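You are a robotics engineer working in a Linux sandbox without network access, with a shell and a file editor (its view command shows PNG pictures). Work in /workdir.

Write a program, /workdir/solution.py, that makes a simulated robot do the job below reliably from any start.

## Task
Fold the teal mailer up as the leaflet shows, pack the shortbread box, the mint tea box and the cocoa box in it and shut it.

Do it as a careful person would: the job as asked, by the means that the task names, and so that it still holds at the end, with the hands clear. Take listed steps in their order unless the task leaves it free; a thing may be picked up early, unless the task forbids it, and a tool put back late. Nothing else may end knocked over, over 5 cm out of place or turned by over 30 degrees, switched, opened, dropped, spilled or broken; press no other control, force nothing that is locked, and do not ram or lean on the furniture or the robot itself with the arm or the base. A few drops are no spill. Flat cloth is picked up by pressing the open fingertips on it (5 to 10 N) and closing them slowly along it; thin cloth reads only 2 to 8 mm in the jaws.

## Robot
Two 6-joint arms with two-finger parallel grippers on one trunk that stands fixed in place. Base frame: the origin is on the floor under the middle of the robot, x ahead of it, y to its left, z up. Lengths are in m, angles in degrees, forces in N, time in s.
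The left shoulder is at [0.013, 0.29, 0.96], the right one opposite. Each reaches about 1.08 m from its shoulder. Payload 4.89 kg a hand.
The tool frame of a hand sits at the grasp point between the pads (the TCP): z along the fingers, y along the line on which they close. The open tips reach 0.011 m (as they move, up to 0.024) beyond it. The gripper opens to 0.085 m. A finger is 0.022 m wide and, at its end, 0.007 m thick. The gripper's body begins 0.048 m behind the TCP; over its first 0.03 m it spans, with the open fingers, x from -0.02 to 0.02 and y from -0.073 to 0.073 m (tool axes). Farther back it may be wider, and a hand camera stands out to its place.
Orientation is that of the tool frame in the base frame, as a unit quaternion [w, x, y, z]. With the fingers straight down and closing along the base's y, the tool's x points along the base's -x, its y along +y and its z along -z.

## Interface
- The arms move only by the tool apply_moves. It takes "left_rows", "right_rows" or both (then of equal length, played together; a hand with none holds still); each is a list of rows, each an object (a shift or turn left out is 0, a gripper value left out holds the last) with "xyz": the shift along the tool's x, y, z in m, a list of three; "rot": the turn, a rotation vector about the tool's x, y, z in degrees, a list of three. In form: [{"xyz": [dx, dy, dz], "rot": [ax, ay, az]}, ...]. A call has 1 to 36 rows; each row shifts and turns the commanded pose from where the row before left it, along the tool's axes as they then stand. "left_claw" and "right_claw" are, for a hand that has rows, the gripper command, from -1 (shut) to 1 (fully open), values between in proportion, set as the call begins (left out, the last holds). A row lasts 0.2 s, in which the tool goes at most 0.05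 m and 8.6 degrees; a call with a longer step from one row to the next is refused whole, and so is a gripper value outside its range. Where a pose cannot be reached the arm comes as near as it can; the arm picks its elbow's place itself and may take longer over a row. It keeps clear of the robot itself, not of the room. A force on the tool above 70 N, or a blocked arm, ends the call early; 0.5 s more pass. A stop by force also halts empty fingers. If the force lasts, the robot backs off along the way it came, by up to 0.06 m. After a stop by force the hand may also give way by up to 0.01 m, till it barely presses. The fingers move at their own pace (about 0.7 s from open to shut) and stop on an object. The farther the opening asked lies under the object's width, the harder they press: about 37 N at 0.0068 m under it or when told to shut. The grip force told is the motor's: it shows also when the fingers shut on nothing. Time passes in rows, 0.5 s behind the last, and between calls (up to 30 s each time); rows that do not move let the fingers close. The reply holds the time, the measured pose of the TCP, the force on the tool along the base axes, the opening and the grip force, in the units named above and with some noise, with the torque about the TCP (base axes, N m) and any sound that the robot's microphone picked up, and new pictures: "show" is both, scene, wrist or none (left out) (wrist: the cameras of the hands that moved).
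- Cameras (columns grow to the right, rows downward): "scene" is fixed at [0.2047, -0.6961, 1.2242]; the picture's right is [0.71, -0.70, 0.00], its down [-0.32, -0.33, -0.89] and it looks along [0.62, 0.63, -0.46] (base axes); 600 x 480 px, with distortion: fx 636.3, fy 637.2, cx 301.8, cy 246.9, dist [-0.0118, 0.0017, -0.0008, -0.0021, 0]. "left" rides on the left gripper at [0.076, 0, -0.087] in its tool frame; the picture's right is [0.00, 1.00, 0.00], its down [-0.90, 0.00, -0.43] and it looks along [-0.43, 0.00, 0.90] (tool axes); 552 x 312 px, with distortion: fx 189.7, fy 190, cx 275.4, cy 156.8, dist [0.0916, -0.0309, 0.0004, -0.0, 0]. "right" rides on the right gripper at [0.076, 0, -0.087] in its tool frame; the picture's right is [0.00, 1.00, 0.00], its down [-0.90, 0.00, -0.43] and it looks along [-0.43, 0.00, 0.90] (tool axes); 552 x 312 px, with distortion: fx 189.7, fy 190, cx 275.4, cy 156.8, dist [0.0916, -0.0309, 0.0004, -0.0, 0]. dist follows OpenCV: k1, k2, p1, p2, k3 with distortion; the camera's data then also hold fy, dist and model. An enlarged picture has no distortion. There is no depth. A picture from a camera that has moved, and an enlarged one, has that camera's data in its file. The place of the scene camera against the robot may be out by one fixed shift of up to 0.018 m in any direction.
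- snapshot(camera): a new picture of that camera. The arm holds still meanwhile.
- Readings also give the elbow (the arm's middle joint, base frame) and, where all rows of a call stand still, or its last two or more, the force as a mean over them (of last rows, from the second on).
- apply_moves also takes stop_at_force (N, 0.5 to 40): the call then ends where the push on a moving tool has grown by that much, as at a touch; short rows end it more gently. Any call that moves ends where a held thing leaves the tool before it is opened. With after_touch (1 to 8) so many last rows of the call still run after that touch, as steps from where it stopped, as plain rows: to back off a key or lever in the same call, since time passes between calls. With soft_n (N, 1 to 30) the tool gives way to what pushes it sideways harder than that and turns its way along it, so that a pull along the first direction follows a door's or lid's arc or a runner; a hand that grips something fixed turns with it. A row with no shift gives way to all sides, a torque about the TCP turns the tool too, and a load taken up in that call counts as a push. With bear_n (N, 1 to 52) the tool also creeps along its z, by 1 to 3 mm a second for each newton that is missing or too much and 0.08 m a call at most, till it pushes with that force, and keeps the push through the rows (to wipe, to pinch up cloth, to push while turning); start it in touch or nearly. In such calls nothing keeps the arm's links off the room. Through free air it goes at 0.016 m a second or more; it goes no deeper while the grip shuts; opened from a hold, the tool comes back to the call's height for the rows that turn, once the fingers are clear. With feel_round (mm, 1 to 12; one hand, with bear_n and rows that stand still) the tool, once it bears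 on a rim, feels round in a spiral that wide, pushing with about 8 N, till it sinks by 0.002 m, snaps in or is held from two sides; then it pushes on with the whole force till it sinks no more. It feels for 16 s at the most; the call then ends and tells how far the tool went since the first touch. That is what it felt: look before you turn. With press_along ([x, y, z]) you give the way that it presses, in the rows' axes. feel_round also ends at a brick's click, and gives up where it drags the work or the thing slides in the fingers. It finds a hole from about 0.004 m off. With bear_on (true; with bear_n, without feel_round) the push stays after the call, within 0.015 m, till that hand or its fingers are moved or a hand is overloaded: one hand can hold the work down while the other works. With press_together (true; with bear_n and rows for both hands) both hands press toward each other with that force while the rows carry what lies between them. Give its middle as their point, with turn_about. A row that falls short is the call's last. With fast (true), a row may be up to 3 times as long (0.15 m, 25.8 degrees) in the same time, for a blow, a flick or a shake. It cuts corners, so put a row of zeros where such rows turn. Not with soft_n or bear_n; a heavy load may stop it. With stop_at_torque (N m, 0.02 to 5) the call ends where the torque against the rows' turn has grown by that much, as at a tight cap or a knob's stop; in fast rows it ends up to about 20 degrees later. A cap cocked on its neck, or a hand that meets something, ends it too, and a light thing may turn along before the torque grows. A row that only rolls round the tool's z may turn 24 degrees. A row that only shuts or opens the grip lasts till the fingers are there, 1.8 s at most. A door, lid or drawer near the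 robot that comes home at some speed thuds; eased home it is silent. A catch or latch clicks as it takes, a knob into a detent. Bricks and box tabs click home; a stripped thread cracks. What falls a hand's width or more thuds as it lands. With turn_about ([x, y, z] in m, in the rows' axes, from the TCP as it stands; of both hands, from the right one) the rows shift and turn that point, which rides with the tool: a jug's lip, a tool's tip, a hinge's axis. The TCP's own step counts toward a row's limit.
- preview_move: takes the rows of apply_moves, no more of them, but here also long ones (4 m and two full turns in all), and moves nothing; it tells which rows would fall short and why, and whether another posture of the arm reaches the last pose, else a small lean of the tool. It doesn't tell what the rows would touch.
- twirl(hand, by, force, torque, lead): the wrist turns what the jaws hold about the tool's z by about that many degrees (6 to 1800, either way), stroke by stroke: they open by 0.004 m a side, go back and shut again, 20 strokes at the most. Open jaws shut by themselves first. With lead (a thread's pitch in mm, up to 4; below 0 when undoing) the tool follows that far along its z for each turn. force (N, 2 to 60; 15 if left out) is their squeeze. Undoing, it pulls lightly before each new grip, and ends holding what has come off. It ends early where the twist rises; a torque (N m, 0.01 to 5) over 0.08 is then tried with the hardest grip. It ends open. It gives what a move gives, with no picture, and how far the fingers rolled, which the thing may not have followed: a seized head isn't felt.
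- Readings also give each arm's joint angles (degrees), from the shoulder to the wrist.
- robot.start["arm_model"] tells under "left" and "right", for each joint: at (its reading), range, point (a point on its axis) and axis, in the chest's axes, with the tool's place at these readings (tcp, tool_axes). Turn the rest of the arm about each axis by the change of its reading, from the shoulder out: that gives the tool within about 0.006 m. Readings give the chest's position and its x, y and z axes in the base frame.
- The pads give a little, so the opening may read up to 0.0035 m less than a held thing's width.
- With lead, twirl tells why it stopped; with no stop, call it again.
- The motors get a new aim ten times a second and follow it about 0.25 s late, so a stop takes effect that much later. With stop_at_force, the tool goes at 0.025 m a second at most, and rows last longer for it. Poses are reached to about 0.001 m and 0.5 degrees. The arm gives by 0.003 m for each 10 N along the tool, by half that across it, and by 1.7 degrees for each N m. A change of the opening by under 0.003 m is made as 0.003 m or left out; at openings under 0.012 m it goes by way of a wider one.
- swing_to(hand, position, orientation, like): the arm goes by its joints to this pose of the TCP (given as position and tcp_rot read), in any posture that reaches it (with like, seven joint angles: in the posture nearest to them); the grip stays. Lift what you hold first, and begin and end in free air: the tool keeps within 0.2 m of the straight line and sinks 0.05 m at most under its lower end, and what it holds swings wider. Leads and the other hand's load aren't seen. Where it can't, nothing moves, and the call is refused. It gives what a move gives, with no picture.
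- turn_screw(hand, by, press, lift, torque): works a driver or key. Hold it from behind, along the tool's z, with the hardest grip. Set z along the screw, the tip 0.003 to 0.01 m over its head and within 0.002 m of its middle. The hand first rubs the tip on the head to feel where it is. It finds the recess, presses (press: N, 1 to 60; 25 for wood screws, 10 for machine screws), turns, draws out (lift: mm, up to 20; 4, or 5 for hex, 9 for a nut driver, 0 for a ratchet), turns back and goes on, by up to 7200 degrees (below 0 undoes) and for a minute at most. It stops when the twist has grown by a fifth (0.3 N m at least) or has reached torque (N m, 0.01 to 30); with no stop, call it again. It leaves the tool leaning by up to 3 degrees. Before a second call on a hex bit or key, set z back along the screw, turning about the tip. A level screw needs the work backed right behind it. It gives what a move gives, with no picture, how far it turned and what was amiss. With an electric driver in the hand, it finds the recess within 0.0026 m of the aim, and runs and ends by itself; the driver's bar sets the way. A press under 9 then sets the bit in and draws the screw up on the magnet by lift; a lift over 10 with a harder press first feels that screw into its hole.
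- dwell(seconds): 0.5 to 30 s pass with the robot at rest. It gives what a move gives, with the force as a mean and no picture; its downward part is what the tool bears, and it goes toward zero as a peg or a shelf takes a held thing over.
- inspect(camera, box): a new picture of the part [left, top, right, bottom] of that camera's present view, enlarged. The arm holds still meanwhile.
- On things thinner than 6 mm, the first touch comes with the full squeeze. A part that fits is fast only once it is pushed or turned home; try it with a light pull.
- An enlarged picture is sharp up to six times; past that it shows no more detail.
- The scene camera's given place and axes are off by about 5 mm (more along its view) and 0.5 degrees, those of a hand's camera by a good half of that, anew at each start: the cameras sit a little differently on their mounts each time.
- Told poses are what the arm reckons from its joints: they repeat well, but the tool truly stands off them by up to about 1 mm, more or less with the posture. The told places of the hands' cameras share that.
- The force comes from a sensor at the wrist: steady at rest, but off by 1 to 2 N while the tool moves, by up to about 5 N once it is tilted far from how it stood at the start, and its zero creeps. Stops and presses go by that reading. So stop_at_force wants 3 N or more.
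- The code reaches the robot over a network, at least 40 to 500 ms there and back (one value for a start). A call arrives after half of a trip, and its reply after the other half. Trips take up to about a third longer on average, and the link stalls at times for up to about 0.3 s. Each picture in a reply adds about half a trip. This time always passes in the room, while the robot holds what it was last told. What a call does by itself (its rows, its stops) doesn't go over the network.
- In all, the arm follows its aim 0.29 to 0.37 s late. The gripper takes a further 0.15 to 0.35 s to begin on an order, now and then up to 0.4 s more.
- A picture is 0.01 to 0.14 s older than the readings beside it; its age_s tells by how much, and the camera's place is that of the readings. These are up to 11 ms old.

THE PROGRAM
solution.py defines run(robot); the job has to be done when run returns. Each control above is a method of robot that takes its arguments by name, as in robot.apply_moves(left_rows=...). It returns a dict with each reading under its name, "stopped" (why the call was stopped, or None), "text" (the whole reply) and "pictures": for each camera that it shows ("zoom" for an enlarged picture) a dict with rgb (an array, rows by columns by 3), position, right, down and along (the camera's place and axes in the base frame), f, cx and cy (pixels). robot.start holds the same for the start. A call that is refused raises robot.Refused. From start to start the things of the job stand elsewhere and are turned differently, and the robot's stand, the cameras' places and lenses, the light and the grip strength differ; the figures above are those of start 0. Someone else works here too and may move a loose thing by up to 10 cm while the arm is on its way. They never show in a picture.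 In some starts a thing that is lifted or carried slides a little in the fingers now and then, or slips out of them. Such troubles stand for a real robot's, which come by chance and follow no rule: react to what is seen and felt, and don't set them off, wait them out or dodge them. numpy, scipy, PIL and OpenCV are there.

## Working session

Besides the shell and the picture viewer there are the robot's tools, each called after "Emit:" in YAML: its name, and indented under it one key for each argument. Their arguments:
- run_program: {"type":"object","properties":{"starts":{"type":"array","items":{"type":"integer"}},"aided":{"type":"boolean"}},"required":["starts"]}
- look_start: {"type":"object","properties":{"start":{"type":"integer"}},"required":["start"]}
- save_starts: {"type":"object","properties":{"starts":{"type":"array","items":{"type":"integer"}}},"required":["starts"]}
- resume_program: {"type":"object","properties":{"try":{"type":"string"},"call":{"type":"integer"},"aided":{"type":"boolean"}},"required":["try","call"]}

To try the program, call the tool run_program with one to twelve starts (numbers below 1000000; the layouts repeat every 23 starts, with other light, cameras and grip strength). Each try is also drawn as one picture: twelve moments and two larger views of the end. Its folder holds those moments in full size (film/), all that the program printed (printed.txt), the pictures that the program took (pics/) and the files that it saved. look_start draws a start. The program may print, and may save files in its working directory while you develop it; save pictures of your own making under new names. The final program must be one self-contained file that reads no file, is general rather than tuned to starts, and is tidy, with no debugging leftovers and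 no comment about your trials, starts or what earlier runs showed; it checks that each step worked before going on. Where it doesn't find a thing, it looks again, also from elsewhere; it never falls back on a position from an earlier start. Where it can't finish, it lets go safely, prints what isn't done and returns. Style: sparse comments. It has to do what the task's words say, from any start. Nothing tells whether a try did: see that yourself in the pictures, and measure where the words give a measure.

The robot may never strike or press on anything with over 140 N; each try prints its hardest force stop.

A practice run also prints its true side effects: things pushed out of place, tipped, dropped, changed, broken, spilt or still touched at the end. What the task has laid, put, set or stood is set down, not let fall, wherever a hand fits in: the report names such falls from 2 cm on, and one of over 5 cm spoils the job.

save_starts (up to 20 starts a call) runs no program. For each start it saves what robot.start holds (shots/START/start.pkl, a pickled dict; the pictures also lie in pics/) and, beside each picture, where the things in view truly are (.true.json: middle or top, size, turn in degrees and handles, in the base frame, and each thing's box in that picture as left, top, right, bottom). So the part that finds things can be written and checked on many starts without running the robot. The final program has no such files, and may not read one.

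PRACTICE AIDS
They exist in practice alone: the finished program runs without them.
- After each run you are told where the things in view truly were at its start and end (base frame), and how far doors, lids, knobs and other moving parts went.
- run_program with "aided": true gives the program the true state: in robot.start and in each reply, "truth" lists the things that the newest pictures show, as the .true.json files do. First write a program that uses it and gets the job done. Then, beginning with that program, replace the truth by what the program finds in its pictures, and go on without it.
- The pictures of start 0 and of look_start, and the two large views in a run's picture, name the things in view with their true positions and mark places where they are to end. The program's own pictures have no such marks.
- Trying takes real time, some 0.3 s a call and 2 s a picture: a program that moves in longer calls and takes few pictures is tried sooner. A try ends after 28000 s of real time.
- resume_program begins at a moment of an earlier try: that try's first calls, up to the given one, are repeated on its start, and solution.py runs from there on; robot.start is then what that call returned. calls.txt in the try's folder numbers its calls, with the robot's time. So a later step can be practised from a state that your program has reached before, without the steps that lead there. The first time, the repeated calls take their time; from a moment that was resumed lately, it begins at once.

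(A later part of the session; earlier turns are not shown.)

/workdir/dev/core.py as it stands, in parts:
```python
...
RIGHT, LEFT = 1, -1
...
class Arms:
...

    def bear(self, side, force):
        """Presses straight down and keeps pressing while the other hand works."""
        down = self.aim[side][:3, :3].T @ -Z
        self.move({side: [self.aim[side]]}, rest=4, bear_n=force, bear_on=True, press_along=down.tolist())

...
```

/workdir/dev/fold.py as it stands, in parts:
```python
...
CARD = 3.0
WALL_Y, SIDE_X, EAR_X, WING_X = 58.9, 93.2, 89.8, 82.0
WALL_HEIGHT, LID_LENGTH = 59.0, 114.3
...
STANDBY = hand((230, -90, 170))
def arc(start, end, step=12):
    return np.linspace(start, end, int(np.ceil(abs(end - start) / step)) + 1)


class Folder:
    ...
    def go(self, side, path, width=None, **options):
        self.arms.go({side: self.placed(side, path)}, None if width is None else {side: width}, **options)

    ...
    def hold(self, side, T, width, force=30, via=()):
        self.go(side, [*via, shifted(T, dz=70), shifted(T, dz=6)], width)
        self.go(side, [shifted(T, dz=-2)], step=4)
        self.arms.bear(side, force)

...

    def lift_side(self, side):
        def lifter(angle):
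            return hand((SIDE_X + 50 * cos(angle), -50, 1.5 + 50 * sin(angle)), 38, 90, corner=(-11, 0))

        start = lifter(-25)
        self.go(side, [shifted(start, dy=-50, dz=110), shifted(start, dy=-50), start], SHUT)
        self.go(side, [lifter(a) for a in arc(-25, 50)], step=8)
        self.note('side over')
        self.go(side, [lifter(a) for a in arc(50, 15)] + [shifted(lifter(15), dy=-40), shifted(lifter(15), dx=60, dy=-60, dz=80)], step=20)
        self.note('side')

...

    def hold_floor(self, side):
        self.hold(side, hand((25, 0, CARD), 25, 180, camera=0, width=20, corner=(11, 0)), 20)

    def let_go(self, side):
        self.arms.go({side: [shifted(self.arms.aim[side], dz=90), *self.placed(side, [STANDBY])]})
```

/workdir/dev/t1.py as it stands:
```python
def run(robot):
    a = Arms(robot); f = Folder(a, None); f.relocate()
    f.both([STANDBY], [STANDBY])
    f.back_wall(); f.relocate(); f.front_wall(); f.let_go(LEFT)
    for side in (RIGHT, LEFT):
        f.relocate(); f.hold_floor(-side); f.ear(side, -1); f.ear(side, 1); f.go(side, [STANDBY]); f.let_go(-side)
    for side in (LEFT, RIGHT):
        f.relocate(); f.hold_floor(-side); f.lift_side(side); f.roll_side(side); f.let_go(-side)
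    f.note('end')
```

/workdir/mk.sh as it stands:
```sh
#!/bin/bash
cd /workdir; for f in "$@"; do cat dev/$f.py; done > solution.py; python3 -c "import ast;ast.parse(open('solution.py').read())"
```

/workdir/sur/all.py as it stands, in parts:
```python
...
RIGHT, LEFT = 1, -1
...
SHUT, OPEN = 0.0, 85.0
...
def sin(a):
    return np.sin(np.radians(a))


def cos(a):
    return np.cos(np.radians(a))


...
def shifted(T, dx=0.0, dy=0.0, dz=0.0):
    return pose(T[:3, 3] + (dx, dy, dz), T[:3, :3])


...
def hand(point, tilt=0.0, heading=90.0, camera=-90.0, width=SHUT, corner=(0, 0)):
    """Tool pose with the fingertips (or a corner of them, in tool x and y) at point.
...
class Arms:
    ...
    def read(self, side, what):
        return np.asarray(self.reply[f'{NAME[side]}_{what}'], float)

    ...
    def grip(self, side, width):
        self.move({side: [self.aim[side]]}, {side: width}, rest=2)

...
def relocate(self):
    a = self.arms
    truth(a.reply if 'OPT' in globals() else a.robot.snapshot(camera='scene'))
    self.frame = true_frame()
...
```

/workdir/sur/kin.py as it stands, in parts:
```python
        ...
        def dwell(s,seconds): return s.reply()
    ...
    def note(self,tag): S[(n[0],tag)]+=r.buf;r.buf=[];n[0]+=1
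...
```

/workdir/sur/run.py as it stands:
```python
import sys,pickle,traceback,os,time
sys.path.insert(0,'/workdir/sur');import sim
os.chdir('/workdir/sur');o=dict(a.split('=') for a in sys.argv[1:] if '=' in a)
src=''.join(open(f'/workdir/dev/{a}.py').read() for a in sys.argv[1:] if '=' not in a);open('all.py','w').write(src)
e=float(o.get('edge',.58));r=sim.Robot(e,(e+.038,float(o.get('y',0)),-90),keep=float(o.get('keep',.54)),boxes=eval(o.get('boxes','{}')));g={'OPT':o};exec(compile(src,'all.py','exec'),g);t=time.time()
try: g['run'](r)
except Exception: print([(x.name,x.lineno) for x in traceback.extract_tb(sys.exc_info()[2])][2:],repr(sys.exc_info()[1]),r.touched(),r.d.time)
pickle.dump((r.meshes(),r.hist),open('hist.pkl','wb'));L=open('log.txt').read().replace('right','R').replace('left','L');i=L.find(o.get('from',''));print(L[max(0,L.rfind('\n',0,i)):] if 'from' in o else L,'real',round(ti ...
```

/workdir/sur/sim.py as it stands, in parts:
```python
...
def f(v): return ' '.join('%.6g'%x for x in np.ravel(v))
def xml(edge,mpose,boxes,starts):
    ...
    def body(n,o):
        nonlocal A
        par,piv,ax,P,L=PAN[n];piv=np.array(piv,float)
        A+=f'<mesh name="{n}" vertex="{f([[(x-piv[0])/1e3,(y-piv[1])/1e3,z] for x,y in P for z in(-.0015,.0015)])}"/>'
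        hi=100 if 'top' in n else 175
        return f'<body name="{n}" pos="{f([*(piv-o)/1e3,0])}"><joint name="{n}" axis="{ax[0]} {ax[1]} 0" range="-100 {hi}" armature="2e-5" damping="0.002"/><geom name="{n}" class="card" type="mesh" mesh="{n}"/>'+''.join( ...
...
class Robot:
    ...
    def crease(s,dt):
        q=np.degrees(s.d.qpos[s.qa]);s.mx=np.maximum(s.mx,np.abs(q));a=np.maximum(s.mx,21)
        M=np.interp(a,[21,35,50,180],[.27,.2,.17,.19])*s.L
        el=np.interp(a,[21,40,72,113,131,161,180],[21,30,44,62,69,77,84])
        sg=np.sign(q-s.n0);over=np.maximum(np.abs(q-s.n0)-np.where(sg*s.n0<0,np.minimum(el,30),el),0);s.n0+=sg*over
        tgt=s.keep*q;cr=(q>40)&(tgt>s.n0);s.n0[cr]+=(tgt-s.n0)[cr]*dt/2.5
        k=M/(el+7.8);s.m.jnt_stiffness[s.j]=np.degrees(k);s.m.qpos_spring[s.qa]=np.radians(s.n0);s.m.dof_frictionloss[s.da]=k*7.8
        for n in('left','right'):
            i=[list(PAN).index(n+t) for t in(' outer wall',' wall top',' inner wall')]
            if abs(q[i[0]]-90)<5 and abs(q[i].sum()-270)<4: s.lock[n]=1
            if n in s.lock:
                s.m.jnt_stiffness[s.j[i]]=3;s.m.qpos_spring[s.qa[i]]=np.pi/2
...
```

```bash
cd /workdir; python3 - <<'E'
s=open('dev/fold.py').read()
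a=s.index('    def lift_side'); b=s.index('    def hold_floor')
new='''    def lift(self, side, hinge, radius, top):
        """Lifts a side flap about the crease at X = hinge, where it overhangs the table."""
        def lifter(angle):
            return hand((hinge + radius * cos(angle) + 8 * sin(angle), -48, 1.5 + radius * sin(angle) - 8 * cos(angle)), 38, 90, corner=(-11, 0))

        start = shifted(lifter(0), dz=-14)
        self.go(side, [shifted(start, dy=-50, dz=110), shifted(start, dy=-50), start], SHUT)
        self.go(side, [lifter(a) for a in arc(0, top)], step=5)
        self.arms.dwell(2)
        self.note('lift over')
        self.go(side, [lifter(a) for a in arc(top, 15)] + [shifted(lifter(15), dy=-40), shifted(lifter(15), dx=40, dy=-50, dz=70)], step=20)
        self.note('lift')

    def crease_top(self, side):
        self.hold(-side, hand((-126, 0, CARD), 25, 180, camera=0, width=20, corner=(11, 0)), 20, 35)
        self.lift(side, TOP_X, 28, 100)
        self.arms.go({-side: [shifted(self.arms.aim[-side], dz=90)]})

    def roll_side(self, side):
        """The outer finger stands the wall up, the inner one curls the flap over it, and the jaws press the tabs home."""
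        def jaws(x, z, tilt, width=50.0):
            return hand((x, 0, z), tilt, 180, width=width, corner=(0, -width / 2))

        start = jaws(205, 14, 50)
        self.go(side, [shifted(start, dx=20, dz=110), start], 50)
        self.note('under')
        self.go(side, [jaws(165, 22, 50), jaws(130, 38, 50), jaws(95, 48, 50)], step=8)
        self.note('up')
        self.go(side, [jaws(95, 48, tilt) for tilt in arc(50, 0)], step=5)
        self.note('topped')
        for width, z in ((46, 33), (34, 31), (22, 28), (12, 22)):
            self.go(side, [jaws(95, z, 0, width)], width, step=3)
            self.note(f'squeeze {width}')
        self.arms.grip(side, SHUT)
        self.note('squeezed')
        self.arms.grip(side, 30)
        self.go(side, [jaws(104, 90, 0, 30), STANDBY])
        self.note('rolled')

'''
s=s[:a]+new+s[b:]
s=s.replace("WALL_Y, SIDE_X, EAR_X, WING_X = 58.9, 93.2, 89.8, 82.0","WALL_Y, SIDE_X, TOP_X, EAR_X, WING_X = 58.9, 93.2, 152.2, 89.8, 82.0")
open('dev/fold.py','w').write(s)
s=open('dev/t1.py').read()
s=s.replace("f.relocate(); f.hold_floor(-side); f.lift_side(side);","f.relocate(); f.crease_top(side); f.hold_floor(-side); f.lift(side, SIDE_X, 45, 70);")
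open('dev/t1.py','w').write(s)
s=open('sur/sim.py').read()
s=s.replace("if abs(q[i[0]]-90)<5 and abs(q[i].sum()-270)<4:","if abs(q[i[0]]-90)<5 and abs(q[i].sum()-270)<4 and q[i[1]]>75:").replace("hi=100 if 'top' in n else 175","hi=175")
open('sur/sim.py','w').write(s)
E
python3 sur/run.py core fold dbg t1 from="lift over" | cut -c1-330;  python3 sur/kin.py core fold dbg t1
```

```text
[('roll_side', 307), ('go', 211), ('go', 176)] Failed('force over 70 N') [left:pad-1~left wall top 38] [left:palm~left inner wall 55] [left:inner1~left inner wall 58] [left:pad-1~left inner wall 19] peak 77 178.36000000012353

 144.8 lift over   off [3. 6.] -2.7 tilt 0.0 | bw=71 fw=71 lbe=81 lfe=90 rbe=82 rfe=83 rlw=8 | L [0. 0. 0.] 0 R [-8.  0. 35.] 20 [R:inner-1~L back ear 20] [R:inner1~L front ear 1] [R:pad1~L outer wall 24] [R:pad-1~L outer wall 25] [R:link-1~L back ear 0] peak 98
 148.5 lift        off [4. 6.] -2.8 tilt 0.0 | bw=71 fw=71 lbe=81 lfe=90 rbe=82 rfe=83 rlw=8 | L [0. 0. 0.] 0 R [-8.  0. 35.] 20 [R:inner1~L front ear 1] [R:pad1~L outer wall 22] [R:pad-1~L outer wall 26] peak 89
 161.9 lift over   off [4. 6.] -2.8 tilt 0.0 | bw=71 fw=71 lbe=81 lfe=84 low=68 rbe=82 rfe=82 rlw=8 | L [-2. -1. -2.] 0 R [-2.  0. 30.] 20 [R:inner1~L front ear 0] [R:pad1~L outer wall 7] [R:pad-1~L outer wall 8] [L:pad-1~L outer wall 5] peak 31
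 165.0 lift        off [4. 6.] -2.8 tilt 0.0 | bw=71 fw=71 lbe=81 lfe=84 low=34 rbe=82 rfe=82 rlw=8 | L [0. 0. 0.] 0 R [-2.  0. 30.] 20 [L:pad-1~L outer wall 2] peak 30
 167.7 under       off [4. 6.] -2.8 tilt 0.0 | bw=71 fw=71 lbe=81 lfe=84 low=30 rbe=82 rfe=82 rlw=8 | L [0. 0. 0.] 50 R [-1.  0. 30.] 20 [L:pad-1~L inner wall 0] peak 30
 171.4 up          off [4. 6.] -2.8 tilt 0.0 | bw=71 fw=71 lbe=88 lfe=88 liw=-28 low=85 lwt=-20 rbe=82 rfe=82 rlw=8 | L [-5. -3.  7.] 50 R [-0.  0. 30.] 20 [L:inner1~L inner wall 1] [L:pad1~L outer wall 3] [L:palm~L inner wall 17] peak 30
 174.1 topped      off [4. 6.] -2.9 tilt 0.0 | bw=69 fw=70 lbe=105 lfe=105 liw=-7 low=95 rbe=82 rfe=82 rlw=8 | L [-1. -6. 19.] 50 R [-0.  1. 30.] 20 [L:palm~L inner wall 21] peak 33
 175.6 squeeze 46  off [5. 6.] -2.9 tilt 0.0 | bw=35 fw=40 lbe=142 lfe=154 liw=-63 low=120 lwt=-2 rbe=82 rfe=82 rlw=8 | L [-5. -1. 11.] 46 R [ 0.  1. 30.] 20 [L:palm~L inner wall 30] peak 57
 176.7 squeeze 34  off [4. 6.] -2.9 tilt 0.0 | bw=33 fw=36 lbe=124 lfe=125 liw=-57 low=116 lwt=-3 rbe=82 rfe=82 rlw=8 | L [ 6. -1. 25.] 36 R [-0.  1. 30.] 20 [L:palm~L inner wall 15] [L:pad-1~L wall top 19] [L:inner1~L inner wall 31] [L:pad-1~L inner wall 6] peak 30
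 177.8 squeeze 22  off [4. 6.] -2.8 tilt 0.0 | bw=38 fw=49 lbe=111 lfe=115 liw=-39 low=107 lwt=-3 rbe=82 rfe=82 rlw=8 | L [12. -1. 56.] 26 R [-1.  1. 30.] 20 [L:pad-1~L wall top 37] [L:palm~L inner wall 39] [L:inner1~L inner wall 52] [L:pad-1~L inner wall 18] peak 58
 real 15
(5, 'front over') q3-6 ['75..142', '119..216', '90..112', '2..34'] arms -5 stand 19 table 99 BAD
(6, 'front') q3-6 ['77..139', '121..203', '90..110', '2..28'] arms -5 stand 79 table 99 BAD
```

```bash
cd /workdir; sed -i 's/hand((-126, 0, CARD), 25, 180, camera=0, width=20, corner=(11, 0)), 20, 35)/hand((-125, 0, CARD), 12, 180, camera=0, width=20, corner=(11, 0)), 20, 35)/; s/1.5 + radius \* sin(angle) - 8 \* cos(angle)), 38, 90, corner=(-11, 0))/1.5 + radius * sin(angle) - 8 * cos(angle)), 42, 110, corner=(-11, 0))/' dev/fold.py
python3 sur/run.py core fold dbg t1 from="lift over" | cut -c1-330;  python3 sur/kin.py core fold dbg t1
```

```text
 145.0 lift over   off [1. 2.] 0.9 tilt 0.1 | bw=72 fw=73 lbe=83 lfe=83 liw=13 lwt=85 rbe=82 rfe=83 rlw=8 | L [-9. -3. -0.] 0 R [ 4. -1. 35.] 20 [R:pad1~L outer wall 20] [R:pad-1~L outer wall 22] [L:pad-1~L inner wall 12] [R:inner1~L inner wall 4] [R:inner-1~L inner wall 2] peak 43
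 148.7 lift        off [1. 1.] 0.3 tilt 0.0 | bw=70 fw=74 lbe=83 lfe=83 liw=6 lwt=47 rbe=82 rfe=83 rlw=8 | L [0. 0. 0.] 0 R [-8.  0. 32.] 20 [R:pad1~L outer wall 22] [R:pad-1~L outer wall 30] [L:pad-1~L inner wall 9] [R:inner1~L inner wall 3] peak 81
 162.1 lift over   off [1. 2.] -0.0 tilt 0.0 | bw=69 fw=73 lbe=84 lfe=85 liw=4 low=76 lwt=43 rbe=82 rfe=82 rlw=8 | L [-2.  0. -1.] 0 R [-2.  1. 30.] 20 [R:pad1~L outer wall 9] [R:pad-1~L outer wall 10] [L:pad-1~L outer wall 8] [L:back-1~L outer wall 6] peak 38
 165.2 lift        off [1. 2.] -0.0 tilt 0.0 | bw=69 fw=73 lbe=84 lfe=84 liw=4 low=43 lwt=43 rbe=82 rfe=82 rlw=8 | L [0. 0. 0.] 0 R [-2.  1. 30.] 20 [L:back-1~L outer wall 2] peak 30
 167.7 under       off [1. 2.] -0.0 tilt 0.0 | bw=69 fw=73 lbe=84 lfe=84 liw=4 low=43 lwt=43 rbe=82 rfe=82 rlw=8 | L [0. 0. 0.] 50 R [-1.  1. 30.] 20  peak 30
 171.4 up          off [1. 2.] -0.0 tilt 0.0 | bw=69 fw=73 lbe=91 lfe=89 liw=3 low=87 lwt=53 rbe=82 rfe=82 rlw=8 | L [-3. -0. -0.] 50 R [-1.  0. 30.] 20 [L:pad-1~L inner wall 1] [L:pad1~L outer wall 2] peak 30
 174.1 topped      off [1. 1.] -0.0 tilt 0.0 | bw=71 fw=74 lbe=104 lfe=105 liw=66 low=94 lwt=44 rbe=82 rfe=82 rlw=8 | L [-0.  0.  5.] 50 R [-0.  0. 30.] 20 [L:pad1~L outer wall 2] [L:pad-1~L inner wall 3] peak 30
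 175.6 squeeze 46  off [1. 1.] -0.0 tilt 0.0 | bw=71 fw=73 lbe=89 lfe=89 liw=91 low=88 lwt=39 rbe=82 rfe=82 rlw=8 | L [-1.  0.  7.] 46 R [-0.  0. 30.] 20 [L:pad-1~L inner wall 4] [L:pad1~L outer wall 3] peak 30
 176.7 squeeze 34  off [1. 1.] -0.0 tilt 0.0 | bw=72 fw=74 lbe=89 lfe=89 liw=106 low=89 lwt=33 rbe=82 rfe=82 rlw=8 | L [7. 0. 9.] 35 R [-0.  0. 30.] 20 [L:pad1~L outer wall 12] [L:pad-1~L inner wall 7] peak 30
 177.8 squeeze 22  off [1. 1.] -0.0 tilt 0.0 | bw=73 fw=75 lbe=89 lfe=89 liw=115 low=89 lwt=33 rbe=82 rfe=82 rlw=8 | L [20.  0. 16.] 27 R [-1.  0. 30.] 20 [L:pad1~L outer wall 33] [L:pad-1~L inner wall 19] peak 30
 178.9 squeeze 12  off [0. 1.] -0.0 tilt 0.0 | bw=74 fw=75 lbe=89 lfe=89 liw=117 low=89 lwt=39 rbe=82 rfe=82 rlw=8 | L [30. -0. 28.] 22 R [-4.  0. 30.] 20 [L:pad1~L outer wall 13] [L:pad-1~L inner wall 28] peak 45
 180.0 squeezed    off [0. 1.] -0.0 tilt 0.0 | bw=75 fw=76 lbe=89 lfe=89 liw=118 low=89 lwt=43 rbe=82 rfe=82 rlw=7 | L [21.  0. 24.] 19 R [-5.  0. 30.] 20 [L:pad1~L outer wall 13] [L:pad-1~L inner wall 27] peak 41
 183.0 rolled      off [0. 1.] -0.0 tilt 0.0 | bw=76 fw=77 lbe=83 lfe=84 liw=63 low=52 lwt=46 rbe=81 rfe=82 rlw=7 | L [0. 0. 0.] 30 R [-4.  0. 30.] 20 [L:pad1~L outer wall 14] [L:pad-1~L inner wall 24] peak 33
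 202.4 lift over   off [-1.  2.] -0.9 tilt 0.0 | bw=76 fw=76 lbe=83 lfe=84 liw=63 low=51 lwt=45 rbe=81 rfe=81 riw=13 rlw=7 rwt=85 | L [-4. -0. 35.] 20 R [ 9. -4.  0.] 0 [L:pad1~R outer wall 16] [L:pad-1~R outer wall 18] [R:pad1~R inner wall 14] [L:inner1~R inner wall 0] [L:inner-1~R inner wall 6] peak 36
 206.1 lift        off [-1.  2.] -0.8 tilt 0.0 | bw=70 fw=74 lbe=82 lfe=84 liw=63 low=51 lwt=45 rbe=81 rfe=81 riw=6 rlw=7 rwt=47 | L [10.  0. 31.] 20 R [0. 0. 0.] 0 [L:pad1~R outer wall 29] [L:pad-1~R outer wall 23] [L:inner-1~R inner wall 3] [R:pad1~R inner wall 9] peak 64
 219.5 lift over   off [-2.  2.] -0.5 tilt 0.0 | bw=70 fw=73 lbe=82 lfe=83 liw=63 low=51 lwt=45 rbe=83 rfe=84 riw=4 rlw=7 row=74 rwt=43 | L [ 2.  1. 30.] 20 R [ 1. -0. -1.] 0 [L:pad1~R outer wall 7] [L:pad-1~R outer wall 20] [R:pad1~R outer wall 7] [R:back1~R outer wall 5] peak 53
 222.6 lift        off [-2.  2.] -0.5 tilt 0.0 | bw=70 fw=73 lbe=82 lfe=83 liw=63 low=51 lwt=45 rbe=83 rfe=84 riw=4 rlw=7 row=42 rwt=43 | L [ 2.  1. 30.] 20 R [0. 0. 0.] 0 [R:back1~R outer wall 2] peak 30
 225.1 under       off [-2.  2.] -0.5 tilt 0.0 | bw=70 fw=73 lbe=82 lfe=83 liw=63 low=51 lwt=45 rbe=83 rfe=84 riw=4 rlw=7 row=42 rwt=43 | L [ 1.  1. 30.] 20 R [0. 0. 0.] 50  peak 30
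 228.8 up          off [-2.  2.] -0.5 tilt 0.0 | bw=70 fw=73 lbe=82 lfe=83 liw=63 low=51 lwt=45 rbe=90 rfe=88 riw=3 rlw=7 row=86 rwt=53 | L [ 1.  0. 30.] 20 R [3. 0. 0.] 50 [R:pad1~R inner wall 2] [R:pad-1~R outer wall 3] peak 30
 231.5 topped      off [-2.  2.] -0.5 tilt 0.0 | bw=71 fw=74 lbe=82 lfe=83 liw=63 low=51 lwt=45 rbe=104 rfe=105 riw=66 rlw=7 row=94 rwt=44 | L [ 0.  0. 30.] 20 R [ 0. -0.  5.] 50 [R:pad-1~R outer wall 3] [R:pad1~R inner wall 6] peak 30
 233.0 squeeze 46  off [-2.  2.] -0.5 tilt 0.0 | bw=71 fw=73 lbe=82 lfe=83 liw=63 low=51 lwt=45 rbe=89 rfe=89 riw=91 rlw=7 row=88 rwt=40 | L [ 0.  0. 30.] 20 R [-1.  0.  6.] 46 [R:pad1~R inner wall 7] [R:pad-1~R outer wall 1] peak 30
 234.1 squeeze 34  off [-2.  2.] -0.5 tilt 0.0 | bw=72 fw=73 lbe=82 lfe=83 liw=63 low=50 lwt=45 rbe=89 rfe=89 riw=106 rlw=7 row=89 rwt=34 | L [ 1.  0. 30.] 20 R [-9.  0.  8.] 35 [R:pad-1~R outer wall 21] [R:pad1~R inner wall 15] peak 30
 235.2 squeeze 22  off [-2.  2.] -0.5 tilt 0.0 | bw=73 fw=74 lbe=82 lfe=83 liw=63 low=50 lwt=45 rbe=89 rfe=89 riw=115 rlw=7 row=89 rwt=35 | L [ 1. -0. 30.] 20 R [-23.   1.  15.] 27 [R:pad-1~R outer wall 23] [R:pad1~R inner wall 37] peak 30
 236.3 squeeze 12  off [-1.  2.] -0.4 tilt 0.0 | bw=74 fw=75 lbe=82 lfe=83 liw=63 low=50 lwt=45 rbe=89 rfe=89 riw=117 rlw=7 row=89 rwt=40 | L [ 5. -0. 30.] 20 R [-30.   1.  27.] 22 [R:pad-1~R outer wall 22] [R:pad1~R inner wall 55] peak 45
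 237.4 squeezed    off [-0.  2.] -0.4 tilt 0.0 | bw=76 fw=76 lbe=82 lfe=83 liw=63 low=50 lwt=45 rbe=89 rfe=89 riw=118 rlw=7 row=89 rwt=45 | L [ 6. -0. 30.] 20 R [-20.   0.  23.] 18 [R:pad-1~R outer wall 24] [R:pad1~R inner wall 53] peak 42
 240.4 rolled      off [-0.  2.] -0.4 tilt 0.0 | bw=77 fw=77 lbe=82 lfe=83 liw=62 low=50 lwt=45 rbe=84 rfe=84 riw=63 rlw=7 row=52 rwt=46 | L [ 5. -0. 30.] 20 R [0. 0. 0.] 30 [R:pad-1~R outer wall 14] [R:pad1~R inner wall 36] peak 32
 243.7 end         off [-0.  2.] -0.4 tilt 0.0 | bw=77 fw=77 lbe=82 lfe=83 liw=62 low=50 lwt=45 rbe=83 rfe=84 riw=63 rlw=7 row=52 rwt=46 | L [0. 0. 0.] 20 R [0. 0. 0.] 30  peak 26
 real 21
(5, 'front over') q3-6 ['75..142', '119..216', '90..112', '2..34'] arms -5 stand 19 table 99 BAD
(6, 'front') q3-6 ['77..139', '121..203', '90..110', '2..28'] arms -5 stand 79 table 99 BAD
(29, 'lift') q3-6 ['62..161', '126..245', '71..81', '-57..10'] arms 64 stand 18 table 101 BAD
(30, 'lift over') q3-6 ['59..161', '118..246', '66..85', '-71..15'] arms 147 stand 11 table 93 BAD
```

```bash
cd /workdir; python3 - <<'E'
s=open('dev/fold.py').read()
a=s.index('    def hold_floor')
new='''    def hold_ears(self, side):
        """Pinching both ear tips and drawing them down pulls the front and back walls upright."""
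        T = hand((93, -2, 24), 35, 90, corner=(11, 0))
        self.go(side, [shifted(T, dy=-20, dz=90), shifted(T, dz=45), T], 45)
        self.arms.grip(side, SHUT)
        self.note('pinched')
        self.arms.bear(side, 25, 10)
        self.note('ears held')

'''
s=s[:a]+new+s[a:]
s=s.replace('''    def let_go(self, side):
''','''    def let_go(self, side):
        self.arms.grip(side, 30)
''')
open('dev/fold.py','w').write(s)
s=open('dev/core.py').read()
s=s.replace("def bear(self, side, force):","def bear(self, side, force, rows=4):").replace("rest=4, bear_n","rest=rows, bear_n")
open('dev/core.py','w').write(s)
s=open('dev/t1.py').read()
s=s.replace("f.crease_top(side); f.hold_floor(-side);","f.crease_top(side); (f.hold_ears if side == LEFT else f.hold_floor)(-side);")
open('dev/t1.py','w').write(s)
E
python3 sur/run.py core fold dbg t1 from="lift over" | cut -c1-330;  python3 sur/kin.py core fold dbg t1
```

```text
 148.3 lift over   off [1. 2.] 0.9 tilt 0.1 | bw=72 fw=73 lbe=83 lfe=83 liw=13 lwt=85 rbe=82 rfe=83 rlw=8 | L [-9. -3. -0.] 0 R [ 4. -1. 35.] 20 [R:pad1~L outer wall 20] [R:pad-1~L outer wall 22] [L:pad-1~L inner wall 12] [R:inner1~L inner wall 4] [R:inner-1~L inner wall 2] peak 53
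 152.0 lift        off [1. 1.] 0.3 tilt 0.0 | bw=70 fw=74 lbe=83 lfe=83 liw=6 lwt=47 rbe=82 rfe=82 rlw=8 | L [0. 0. 0.] 0 R [-7.  0. 42.] 20 [R:pad1~L outer wall 21] [R:pad-1~L outer wall 35] [L:pad-1~L inner wall 9] [R:inner1~L inner wall 3] peak 74
 157.5 pinched     off [ 2. -1.] 1.2 tilt 0.1 | bw=69 fw=74 lbe=83 lfe=83 liw=5 lwt=47 rbe=88 rfe=89 rlw=8 | L [0. 0. 0.] 0 R [-1. -0.  1.] 3 [R:pad1~L outer wall 9] [R:pad-1~L outer wall 10] [R:pad-1~R front ear 17] [R:pad-1~R back ear 20] [R:pad1~R front ear 12] [R:pad1~R back ear 20] peak 38
 161.2 ears held   off [ 2. -1.] 1.1 tilt 0.0 | bw=73 fw=75 lbe=83 lfe=83 liw=5 lwt=47 rbe=89 rfe=89 rlw=8 | L [0. 0. 0.] 0 R [-0.  2. 23.] 3 [R:pad1~R front ear 11] [R:pad-1~R front ear 10] [R:pad1~R back ear 19] [R:pad-1~R back ear 18] peak 24
 168.6 lift over   off [3. 2.] -0.9 tilt 0.6 | bw=89 fw=88 lbe=88 lfe=88 liw=4 low=67 lwt=45 rbe=90 rfe=90 rlw=8 row=2 | L [-1. -2. -1.] 0 R [-1.  3. 25.] 3 [R:pad1~R front ear 22] [R:pad-1~R front ear 22] [R:pad1~R back ear 21] [R:pad-1~R back ear 20] [L:pad-1~L outer wall 6] [L:back-1~L outer wall 3] [R:palm~R front ear 19] [R
 171.7 lift        off [3. 1.] -0.1 tilt 0.3 | bw=89 fw=88 lbe=86 lfe=85 liw=3 low=37 lwt=45 rbe=90 rfe=90 rlw=8 | L [0. 0. 0.] 0 R [-5.  2. 25.] 3 [R:palm~R front ear 19] [R:pad1~R front ear 22] [R:pad-1~R front ear 11] [R:pad1~R back ear 15] [R:pad-1~R back ear 19] [R:pad-1~R outer wall 8] [L:pad-1~L outer wall 2] [L:back-1~L 
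 174.2 under       off [3. 1.] -0.1 tilt 0.3 | bw=89 fw=88 lbe=86 lfe=85 liw=3 low=37 lwt=45 rbe=90 rfe=90 rlw=8 | L [0. 0. 0.] 50 R [-0.  2. 25.] 3 [R:palm~R front ear 17] [R:pad1~R front ear 12] [R:pad-1~R front ear 10] [R:pad1~R back ear 14] [R:pad-1~R back ear 12] [R:pad-1~R outer wall 8] peak 26
 177.9 up          off [3. 1.] -0.1 tilt 0.2 | bw=89 fw=88 lbe=89 lfe=89 liw=3 low=85 lwt=55 rbe=90 rfe=90 rlw=8 | L [-2.  0.  1.] 50 R [-2.  1. 25.] 3 [R:palm~R front ear 18] [R:pad1~R front ear 12] [R:pad-1~R front ear 9] [R:pad1~R back ear 14] [R:pad-1~R back ear 12] [R:pad-1~R outer wall 7] [L:pad-1~L inner wall 1] [L:pad1~L
 180.6 topped      off [3. 1.] -0.1 tilt 0.1 | bw=89 fw=88 lbe=90 lfe=90 liw=10 low=90 lwt=98 rbe=90 rfe=90 rlw=7 | L [-0.  0.  3.] 50 R [-0.  1. 25.] 3 [R:palm~R front ear 19] [R:pad1~R front ear 8] [R:pad-1~R front ear 6] [R:pad1~R back ear 8] [R:pad-1~R back ear 8] [R:pad-1~R outer wall 3] [L:pad1~L outer wall 2] [L:pad-1~L i
 182.1 squeeze 46  off [3. 1.] -0.1 tilt 0.0 | bw=89 fw=88 lbe=90 lfe=90 liw=30 low=90 lwt=99 rbe=90 rfe=90 rlw=7 | L [ 1. -0.  3.] 46 R [-1.  1. 25.] 3 [R:palm~R front ear 19] [R:pad1~R front ear 8] [R:pad-1~R front ear 6] [R:pad1~R back ear 8] [R:pad-1~R back ear 8] [R:pad-1~R outer wall 2] [L:pad-1~L inner wall 4] peak 26
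 183.2 squeeze 34  off [3. 1.] -0.1 tilt 0.2 | bw=89 fw=88 lbe=90 lfe=90 liw=45 low=90 lwt=98 rbe=90 rfe=90 rlw=7 | L [ 3. -0.  1.] 34 R [-0.  1. 25.] 3 [R:palm~R front ear 19] [R:pad1~R front ear 8] [R:pad-1~R front ear 6] [R:pad1~R back ear 8] [R:pad-1~R back ear 8] [R:pad-1~R outer wall 3] [L:pad-1~L inner wall 4] [L:pad1~L o
 184.3 squeeze 22  off [3. 1.] -0.1 tilt 0.1 | bw=89 fw=88 lbe=90 lfe=90 liw=65 low=90 lwt=98 rbe=90 rfe=90 rlw=7 | L [3. 0. 2.] 22 R [-0.  1. 25.] 3 [R:palm~R front ear 18] [R:pad1~R front ear 7] [R:pad-1~R front ear 6] [R:pad1~R back ear 8] [R:pad-1~R back ear 8] [R:pad-1~R outer wall 3] [L:pad-1~L inner wall 5] [L:pad1~L oute
 185.4 squeeze 12  off [3. 1.] -0.0 tilt 0.0 | bw=89 fw=88 lbe=90 lfe=90 liw=78 low=89 lwt=97 rbe=90 rfe=90 rlw=7 | L [14. -0.  9.] 13 R [-2.  1. 26.] 3 [R:palm~R front ear 19] [R:pad1~R front ear 9] [R:pad-1~R front ear 7] [R:pad1~R back ear 10] [R:pad-1~R back ear 10] [R:pad-1~R outer wall 4] [L:pad-1~L inner wall 8] [L:pad1~L
 186.5 squeezed    off [3. 1.] -0.0 tilt 0.0 | bw=89 fw=88 lbe=90 lfe=90 liw=90 low=89 lwt=91 rbe=90 rfe=90 rlw=7 | L [12. -0.  6.] 9 R [-4.  1. 25.] 3 [R:palm~R front ear 23] [R:pad1~R front ear 13] [R:pad-1~R front ear 10] [R:pad1~R back ear 16] [R:pad-1~R back ear 13] [R:pad-1~R outer wall 5] [L:pad1~L outer wall 36] [L:pad-1
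 189.5 rolled      off [3. 1.] -0.1 tilt 0.2 | bw=89 fw=89 lbe=90 lfe=90 liw=90 low=90 lwt=90 rbe=90 rfe=90 rlw=7 | L [0. 0. 0.] 30 R [ 0.  1. 25.] 3 [R:palm~R front ear 19] [R:pad1~R front ear 12] [R:pad-1~R front ear 10] [R:pad1~R back ear 14] [R:pad-1~R back ear 12] [R:pad-1~R outer wall 7] [L:pad1~L outer wall 33] [L:pad-1~L
 208.6 lift over   off [-1.  2.] -0.7 tilt 0.0 | bw=84 fw=84 lbe=90 lfe=90 liw=90 low=90 lwt=90 rbe=83 rfe=84 riw=13 rlw=6 rwt=85 | L [-4. -1. 35.] 20 R [ 9. -3.  0.] 0 [R:palm~R front ear 18] [R:pad1~R front ear 12] [R:pad-1~R front ear 9] [R:pad1~R back ear 14] [R:pad-1~R back ear 12] [R:pad-1~R outer wall 12] [L:link1~R lid w
 212.3 lift        off [-1.  3.] -0.5 tilt 0.0 | bw=84 fw=84 lbe=90 lfe=90 liw=90 low=90 lwt=90 l=-4 rbe=83 rfe=84 riw=6 rlw=6 rwt=48 | L [ 6.  0. 38.] 20 R [0. 0. 0.] 0 [L:pad1~R outer wall 37] [L:pad-1~R outer wall 36] [L:inner-1~R inner wall 3] [R:pad1~R inner wall 10] [L:link1~R lid wing 0] peak 74
 225.7 lift over   off [-2.  3.] -0.3 tilt 0.0 | bw=84 fw=84 lbe=90 lfe=90 liw=90 low=90 lwt=90 l=-3 rbe=87 rfe=87 riw=4 rlw=6 row=74 rwt=44 | L [ 2.  1. 30.] 20 R [ 2.  0. -1.] 0 [L:pad1~R outer wall 9] [L:pad-1~R outer wall 10] [R:pad1~R outer wall 8] [R:back1~R outer wall 7] peak 38
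 228.8 lift        off [-2.  3.] -0.3 tilt 0.0 | bw=84 fw=84 lbe=90 lfe=90 liw=90 low=90 lwt=90 l=-2 rbe=84 rfe=84 riw=4 rlw=6 row=43 rwt=44 | L [ 2.  1. 30.] 20 R [0. 0. 0.] 0 [R:back1~R outer wall 2] peak 30
 231.3 under       off [-2.  3.] -0.3 tilt 0.0 | bw=84 fw=84 lbe=90 lfe=90 liw=90 low=90 lwt=90 l=-2 rbe=84 rfe=84 riw=4 rlw=6 row=42 rwt=44 | L [ 1.  0. 30.] 20 R [0. 0. 0.] 50  peak 30
 235.0 up          off [-2.  3.] -0.3 tilt 0.0 | bw=84 fw=84 lbe=90 lfe=90 liw=90 low=90 lwt=90 l=-2 rbe=89 rfe=89 riw=3 rlw=6 row=86 rwt=53 | L [ 1.  0. 30.] 20 R [2. 0. 0.] 50 [R:pad1~R inner wall 2] [R:pad-1~R outer wall 2] peak 30
 237.7 topped      off [-2.  3.] -0.3 tilt 0.0 | bw=84 fw=84 lbe=90 lfe=90 liw=90 low=90 lwt=90 l=-2 rbe=90 rfe=90 riw=16 rlw=6 row=90 rwt=92 | L [ 0.  0. 30.] 20 R [ 0. -0.  3.] 50 [R:pad-1~R outer wall 2] [R:pad1~R inner wall 2] peak 30
 239.2 squeeze 46  off [-2.  3.] -0.3 tilt 0.0 | bw=85 fw=85 lbe=90 lfe=90 liw=90 low=90 lwt=90 l=-2 rbe=90 rfe=90 riw=33 rlw=6 row=90 rwt=95 | L [ 0.  0. 30.] 20 R [-1.  0.  3.] 46 [R:pad-1~R outer wall 5] [R:pad1~R inner wall 4] peak 30
 240.3 squeeze 34  off [-2.  3.] -0.3 tilt 0.0 | bw=85 fw=85 lbe=90 lfe=90 liw=90 low=90 lwt=90 l=-2 rbe=89 rfe=89 riw=47 rlw=6 row=90 rwt=95 | L [ 0.  0. 30.] 20 R [-3.  0.  1.] 34 [R:pad1~R inner wall 3] [R:pad-1~R outer wall 16] peak 30
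 241.4 squeeze 22  off [-2.  3.] -0.3 tilt 0.0 | bw=85 fw=85 lbe=90 lfe=90 liw=90 low=90 lwt=90 l=-2 rbe=89 rfe=89 riw=66 rlw=6 row=89 rwt=95 | L [-0.  0. 30.] 20 R [-2.  0.  2.] 22 [R:pad1~R inner wall 5] [R:pad-1~R outer wall 17] peak 30
 242.5 squeeze 12  off [-2.  3.] -0.3 tilt 0.0 | bw=84 fw=84 lbe=90 lfe=90 liw=90 low=90 lwt=90 l=-2 rbe=90 rfe=90 riw=90 rlw=6 row=90 rwt=90 | L [-0.  0. 30.] 20 R [-1.  0.  0.] 12 [R:pad1~R inner wall 5] [R:pad-1~R outer wall 13] peak 30
 243.6 squeezed    off [-2.  3.] -0.3 tilt 0.0 | bw=84 fw=84 lbe=90 lfe=90 liw=90 low=90 lwt=90 l=-2 rbe=89 rfe=89 riw=90 rlw=6 row=89 rwt=90 | L [ 0.  0. 30.] 20 R [-1.  0.  1.] 10 [R:pad1~R inner wall 35] [R:pad-1~R outer wall 32] peak 30
 246.6 rolled      off [-2.  3.] -0.3 tilt 0.0 | bw=84 fw=84 lbe=90 lfe=90 liw=90 low=90 lwt=90 l=-2 rbe=89 rfe=89 riw=90 rlw=6 row=90 rwt=90 | L [ 0. -0. 30.] 20 R [0. 0. 0.] 30 [R:pad-1~R outer wall 19] [R:pad1~R inner wall 20] peak 30
 251.0 end         off [-2.  3.] -0.3 tilt 0.0 | bw=84 fw=84 lbe=90 lfe=90 liw=90 low=90 lwt=90 rbe=90 rfe=90 riw=90 rlw=6 row=90 rwt=90 | L [0. 0. 0.] 30 R [0. 0. 0.] 30  peak 53
 real 22
(5, 'front over') q3-6 ['75..142', '119..216', '90..112', '2..34'] arms -5 stand 19 table 99 BAD
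(6, 'front') q3-6 ['77..139', '121..203', '90..110', '2..28'] arms -5 stand 79 table 99 BAD
(31, 'lift') q3-6 ['62..161', '126..245', '71..81', '-57..10'] arms 64 stand 18 table 101 BAD
(32, 'lift over') q3-6 ['59..161', '118..246', '66..85', '-71..15'] arms 147 stand 11 table 93 BAD
```

```bash
cd /workdir; python3 - <<'E'
s=open('dev/fold.py').read()
s=s.replace("T = hand((93, -2, 24), 35, 90, corner=(11, 0))","T = hand((92, -4, 24), 28, 90, corner=(11, 0))")
s=s.replace("        self.arms.bear(side, 25, 10)\n","        self.go(side, [shifted(T, dz=-20)], step=3)\n        self.arms.bear(side, 25)\n")
s=s.replace("self.lift(side, TOP_X, 28, 100)","self.lift(side, TOP_X, 28, 85)")
open('dev/fold.py','w').write(s)
s=open('dev/core.py').read()
s=s.replace("def bear(self, side, force, rows=4):","def bear(self, side, force):").replace("rest=rows, bear_n","rest=4, bear_n")
open('dev/core.py','w').write(s)
E
python3 sur/run.py core fold dbg t1 from="lift over" | cut -c1-300 | grep -v squeeze; grep -n '' runs/020_start19/calls.txt | awk '{print substr($0,1,90)}' | sed -n 90,112p
```

```text
 147.9 lift over   off [1. 1.] 0.3 tilt 0.0 | bw=73 fw=73 lbe=83 lfe=83 liw=11 lwt=75 rbe=82 rfe=83 rlw=8 | L [-4. -1.  0.] 0 R [-2. -0. 37.] 20 [R:pad1~L outer wall 20] [R:pad-1~L outer wall 23] [L:pad-1~L inner wall 8] peak 53
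 151.2 lift        off [ 0. -0.] -0.3 tilt 0.0 | bw=70 fw=74 lbe=83 lfe=83 liw=7 lwt=42 rbe=82 rfe=83 rlw=8 | L [0. 0. 0.] 0 R [-7.  0. 38.] 20 [R:pad1~L outer wall 23] [R:pad-1~L outer wall 41] [L:pad-1~L inner wall 5] peak 60
 156.7 pinched     off [ 2. -1.] -0.0 tilt 0.1 | bw=69 fw=73 lbe=83 lfe=83 liw=6 lwt=41 rbe=90 rfe=90 rlw=8 | L [0. 0. 0.] 0 R [ 0. -0.  1.] 3 [R:pad1~L outer wall 16] [R:pad-1~L outer wall 6] [R:pad-1~R front ear 15] [R:pad-1~R back ear 23] [R:pad1~R front ear 17] [R:pad1~R back ear 23] peak 43
 161.1 ears held   off [ 2. -1.] -0.1 tilt 0.0 | bw=90 fw=88 lbe=83 lfe=83 liw=5 lwt=41 rbe=90 rfe=90 rlw=8 | L [0. 0. 0.] 0 R [ 0. -1. 24.] 3 [R:pad1~R front ear 15] [R:pad-1~R front ear 15] [R:pad1~R back ear 14] [R:pad-1~R back ear 20] [R:pad-1~R outer wall 4] peak 26
 168.5 lift over   off [2. 0.] -0.5 tilt 0.2 | bw=89 fw=88 lbe=89 lfe=88 liw=4 low=75 lwt=38 rbe=90 rfe=90 rlw=8 | L [-2. -1. -1.] 0 R [-1.  1. 25.] 3 [R:pad1~R front ear 17] [R:pad-1~R front ear 18] [R:pad1~R back ear 22] [R:pad-1~R back ear 21] [R:pad-1~R outer wall 13] [L:pad-1~L outer wall 6] [L
 171.6 lift        off [ 2. -0.] -0.3 tilt 0.0 | bw=89 fw=88 lbe=86 lfe=84 liw=3 low=40 lwt=38 rbe=90 rfe=90 rlw=8 | L [0. 0. 0.] 0 R [-1.  0. 25.] 3 [R:pad1~R front ear 13] [R:pad-1~R front ear 10] [R:pad1~R back ear 11] [R:pad-1~R back ear 12] [R:pad-1~R outer wall 7] [L:back-1~L outer wall 2] pea
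 174.1 under       off [ 2. -0.] -0.2 tilt 0.0 | bw=89 fw=88 lbe=86 lfe=84 liw=3 low=40 lwt=38 rbe=90 rfe=90 rlw=8 | L [0. 0. 0.] 50 R [-1.  0. 25.] 3 [R:pad1~R front ear 8] [R:pad-1~R front ear 6] [R:pad1~R back ear 8] [R:pad-1~R back ear 9] [R:pad-1~R outer wall 5] peak 26
 177.8 up          off [ 2. -1.] -0.2 tilt 0.0 | bw=89 fw=88 lbe=89 lfe=89 liw=3 low=86 lwt=53 rbe=90 rfe=90 rlw=8 | L [-2. -0.  1.] 50 R [-0.  0. 25.] 3 [R:pad1~R front ear 6] [R:pad-1~R front ear 6] [R:pad1~R back ear 7] [R:pad-1~R back ear 7] [R:pad-1~R outer wall 5] [L:pad-1~L inner wall 2] [L:p
 180.5 topped      off [ 2. -1.] -0.2 tilt 0.0 | bw=89 fw=88 lbe=90 lfe=90 liw=10 low=90 lwt=97 rbe=90 rfe=90 rlw=8 | L [-0.  0.  2.] 50 R [ 0.  0. 25.] 3 [R:pad1~R front ear 9] [R:pad-1~R front ear 7] [R:pad1~R back ear 9] [R:pad-1~R back ear 8] [R:pad-1~R outer wall 7] [L:pad1~L outer wall 2] [L:p
 189.4 rolled      off [ 2. -1.] -0.1 tilt 0.0 | bw=89 fw=87 lbe=90 lfe=90 liw=90 low=90 lwt=90 rbe=90 rfe=90 rlw=7 | L [0. 0. 0.] 30 R [-0.  0. 25.] 3 [R:pad1~R front ear 7] [R:pad-1~R front ear 7] [R:pad1~R back ear 8] [R:pad-1~R back ear 7] [R:pad-1~R outer wall 5] [L:pad1~L outer wall 36] [L:pad
 207.9 lift over   off [-0.  1.] 0.2 tilt 0.1 | bw=84 fw=84 lbe=90 lfe=90 liw=90 low=90 lwt=90 rbe=83 rfe=84 riw=12 rlw=6 rwt=75 | L [ 7.  0. 42.] 20 R [0. 0. 0.] 0 [R:pad1~R front ear 6] [R:pad-1~R front ear 5] [R:pad1~R back ear 6] [R:pad-1~R back ear 6] [R:pad-1~R outer wall 20] [L:link1~R lid wi
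 211.2 lift        off [-1.  0.] 0.6 tilt 0.0 | bw=84 fw=84 lbe=90 lfe=90 liw=90 low=90 lwt=90 l=-3 rbe=83 rfe=84 riw=6 rlw=6 rwt=42 | L [ 4.  0. 38.] 20 R [0. 0. 0.] 0 [L:pad1~R outer wall 36] [L:pad-1~R outer wall 35] [R:pad1~R inner wall 6] peak 73
 224.6 lift over   off [-1.  1.] 0.8 tilt 0.0 | bw=84 fw=84 lbe=90 lfe=90 liw=90 low=90 lwt=90 l=-2 rbe=87 rfe=87 riw=4 rlw=6 row=76 rwt=38 | L [ 2.  1. 30.] 20 R [ 2.  0. -1.] 0 [L:pad1~R outer wall 7] [L:pad-1~R outer wall 7] [R:pad1~R outer wall 8] [R:back1~R outer wall 8] peak 31
 227.7 lift        off [-1.  1.] 0.8 tilt 0.0 | bw=84 fw=84 lbe=90 lfe=90 liw=90 low=90 lwt=90 l=-2 rbe=84 rfe=84 riw=4 rlw=6 row=44 rwt=38 | L [ 2.  1. 30.] 20 R [0. 0. 0.] 0 [R:back1~R outer wall 2] peak 30
 230.2 under       off [-1.  1.] 0.8 tilt 0.0 | bw=84 fw=84 lbe=90 lfe=90 liw=90 low=90 lwt=90 l=-2 rbe=84 rfe=84 riw=3 rlw=6 row=43 rwt=38 | L [ 1.  0. 30.] 20 R [0. 0. 0.] 50  peak 30
 233.9 up          off [-1.  0.] 0.8 tilt 0.0 | bw=84 fw=84 lbe=90 lfe=90 liw=90 low=90 lwt=90 l=-2 rbe=89 rfe=89 riw=3 rlw=6 row=87 rwt=52 | L [ 1.  0. 30.] 20 R [ 2. -0.  1.] 50 [R:pad1~R inner wall 2] [R:pad-1~R outer wall 2] peak 30
 236.6 topped      off [-1.  0.] 0.8 tilt 0.0 | bw=84 fw=84 lbe=90 lfe=90 liw=90 low=90 lwt=90 l=-2 rbe=90 rfe=90 riw=16 rlw=6 row=90 rwt=91 | L [ 0.  0. 30.] 20 R [ 0. -0.  4.] 50 [R:pad-1~R outer wall 2] [R:pad1~R inner wall 3] peak 30
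 245.5 rolled      off [-2.  0.] 0.7 tilt 0.0 | bw=84 fw=84 lbe=90 lfe=90 liw=90 low=90 lwt=90 rbe=89 rfe=89 riw=90 rlw=6 row=90 rwt=90 | L [-0.  0. 30.] 20 R [0. 0. 0.] 30 [R:pad-1~R outer wall 35] [R:pad1~R inner wall 36] peak 30
 249.9 end         off [-2.  0.] 0.7 tilt 0.0 | bw=84 fw=84 lbe=90 lfe=90 liw=90 low=90 lwt=90 rbe=90 rfe=90 riw=90 rlw=6 row=90 rwt=90 | L [0. 0. 0.] 30 R [0. 0. 0.] 30  peak 53
 real 22
90:90 209.9 s snapshot
91:91 212.6 s apply_moves
92:92 214.1 s apply_moves
93:93 217.6 s apply_moves
94:94 218.0 s snapshot
95:95 222.1 s apply_moves
96:96 223.6 s apply_moves
97:97 225.6 s apply_moves
98:98 228.7 s apply_moves
99:99 232.8 s apply_moves
100:100 233.2 s snapshot
101:101 236.9 s apply_moves
102:102 237.5 s snapshot
103:103 241.1 s apply_moves
104:104 241.6 s snapshot
105:105 245.4 s apply_moves
106:106 245.8 s snapshot
107:107 251.5 s apply_moves
108:108 252.0 s snapshot
109:109 253.6 s apply_moves
110:110 255.2 s apply_moves
111:111 255.7 s snapshot
112:112 257.5 s apply_moves
```

```bash
cd /workdir; cat > dev/t2.py <<'E'
def run(robot):
    a = Arms(robot); f = Folder(a, None); f.relocate()
    for side in (LEFT, RIGHT):
        f.relocate(); f.crease_top(side); (f.hold_ears if side == LEFT else f.hold_floor)(-side); f.lift(side, SIDE_X, 45, 70); f.roll_side(side); f.let_go(-side)
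    f.note('end')
E
./mk.sh core fold dbg t2
```

```text
(no output)
```

Emit:
resume_program:
  try: "020_start19"
  call: 93
  aided: true

```text
start 19: the program ran to its end; ended at 407 s after 91 calls; force stops 0; side effects: none; picture: runs/021_start19/film.png
truly, at the start (base frame, m): teal mailer middle [0.722, -0.105, 0.741], turned -92.0 degrees; shortbread box middle [0.722, -0.377, 0.755], turned -18.0 degrees; teal mailer inside top [0.726, -0.106, 0.743], turned -92.0 degrees; mint tea box middle [0.832, 0.192, 0.758], turned 29.0 degrees; cocoa box middle [0.965, -0.348, 0.757], turned -90.0 degrees; teal mailer right inner wall middle [0.714, -0.293, 0.741], turned to 0.0 degrees (shut 90.0, open 0.0); teal mailer right wall top middle [0.716, -0.261, 0.741], turned to 0.0 degrees (shut 90.0, open 0.0); teal mailer right front ear middle [0.63, -0.218, 0.741], turned to -0.0 degrees (shut 90.0, open 0.0); teal mailer right outer wall middle [0.717, -0.228, 0.741], turned to -0.0 degrees (shut 90.0, open 0.0); teal mailer left front ear middle [0.64, 0.014, 0.741], turned to -0.0 degrees (shut 90.0, open 0.0); teal mailer left inner wall middle [0.73, 0.083, 0.741], turned to 0.0 degrees (shut 90.0, open 0.0); teal mailer left wall top middle [0.729, 0.05, 0.741], turned to 0.0 degrees (shut 90.0, open 0.0); teal mailer right back ear middle [0.804, -0.225, 0.741], turned to 0.0 degrees (shut 90.0, open 0.0); teal mailer left outer wall middle [0.727, 0.018, 0.741], turned to -0.0 degrees (shut 90.0, open 0.0); teal mailer front wall middle [0.634, -0.102, 0.741], turned to 0.0 degrees (shut 90.0, open 0.0); teal mailer right lid wing middle [0.894, -0.216, 0.741], turned to 0.0 degrees (shut 90.0, open 0.0)
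truly, at the end (base frame, m): teal mailer middle [0.603, -0.059, 0.741], turned -91.0 degrees; shortbread box middle [0.722, -0.377, 0.755], turned -18.0 degrees; teal mailer inside top [0.607, -0.059, 0.743], turned -91.0 degrees; mint tea box middle [0.832, 0.192, 0.758], turned 29.0 degrees; cocoa box middle [0.965, -0.348, 0.757], turned -90.0 degrees; teal mailer right wall top middle [0.6, -0.189, 0.791], turned to 39.7 degrees (shut 90.0, open 0.0); teal mailer left wall top middle [0.606, 0.07, 0.791], turned to 55.7 degrees (shut 90.0, open 0.0); teal mailer left inner wall middle [0.606, 0.044, 0.809], turned to 41.4 degrees (shut 90.0, open 0.0); teal mailer right inner wall middle [0.601, -0.161, 0.804], turned to 70.6 degrees (shut 90.0, open 0.0); teal mailer right front ear middle [0.563, -0.152, 0.774], turned to 82.7 degrees (shut 90.0, open 0.0); teal mailer left front ear middle [0.567, 0.034, 0.774], turned to 83.9 degrees (shut 90.0, open 0.0); teal mailer right outer wall middle [0.601, -0.171, 0.765], turned to 51.7 degrees (shut 90.0, open 0.0); teal mailer left outer wall middle [0.606, 0.053, 0.765], turned to 51.3 degrees (shut 90.0, open 0.0); teal mailer right lid wing middle [0.68, -0.164, 0.858], turned to 17.1 degrees (shut 90.0, open 0.0); teal mailer left lid wing middle [0.691, 0.042, 0.856], turned to 0.0 degrees (shut 90.0, open 0.0); teal mailer right back ear middle [0.641, -0.154, 0.775], turned to 82.5 degrees (shut 90.0, open 0.0)
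truly, parts that move: teal mailer right inner wall turns from 90 (shut) to 0 (open) degrees: 0 at the start, 0 to 118.3 on the way, 70.6 at the end; teal mailer right wall top turns from 90 (shut) to 0 (open) degrees: 0 at the start, 0 to 74.1 on the way, 39.7 at the end; teal mailer right front ear turns from 90 (shut) to 0 (open) degrees: -0 at the start, -1.2 to 145.6 on the way, 82.7 at the end; teal mailer right outer wall turns from 90 (shut) to 0 (open) degrees: -0 at the start, -0 to 93.4 on the way, 51.7 at the end; teal mailer left front ear turns from 90 (shut) to 0 (open) degrees: -0 at the start, -1.2 to 147.1 on the way, 83.9 at the end; teal mailer left inner wall turns from 90 (shut) to 0 (open) degrees: 0 at the start, 0 to 71.3 on the way, 41.4 at the end; teal mailer left wall top turns from 90 (shut) to 0 (open) degrees: 0 at the start, 0 to 98.4 on the way, 55.7 at the end; teal mailer right back ear turns from 90 (shut) to 0 (open) degrees: 0 at the start, -0.3 to 145 on the way, 82.5 at the end
```

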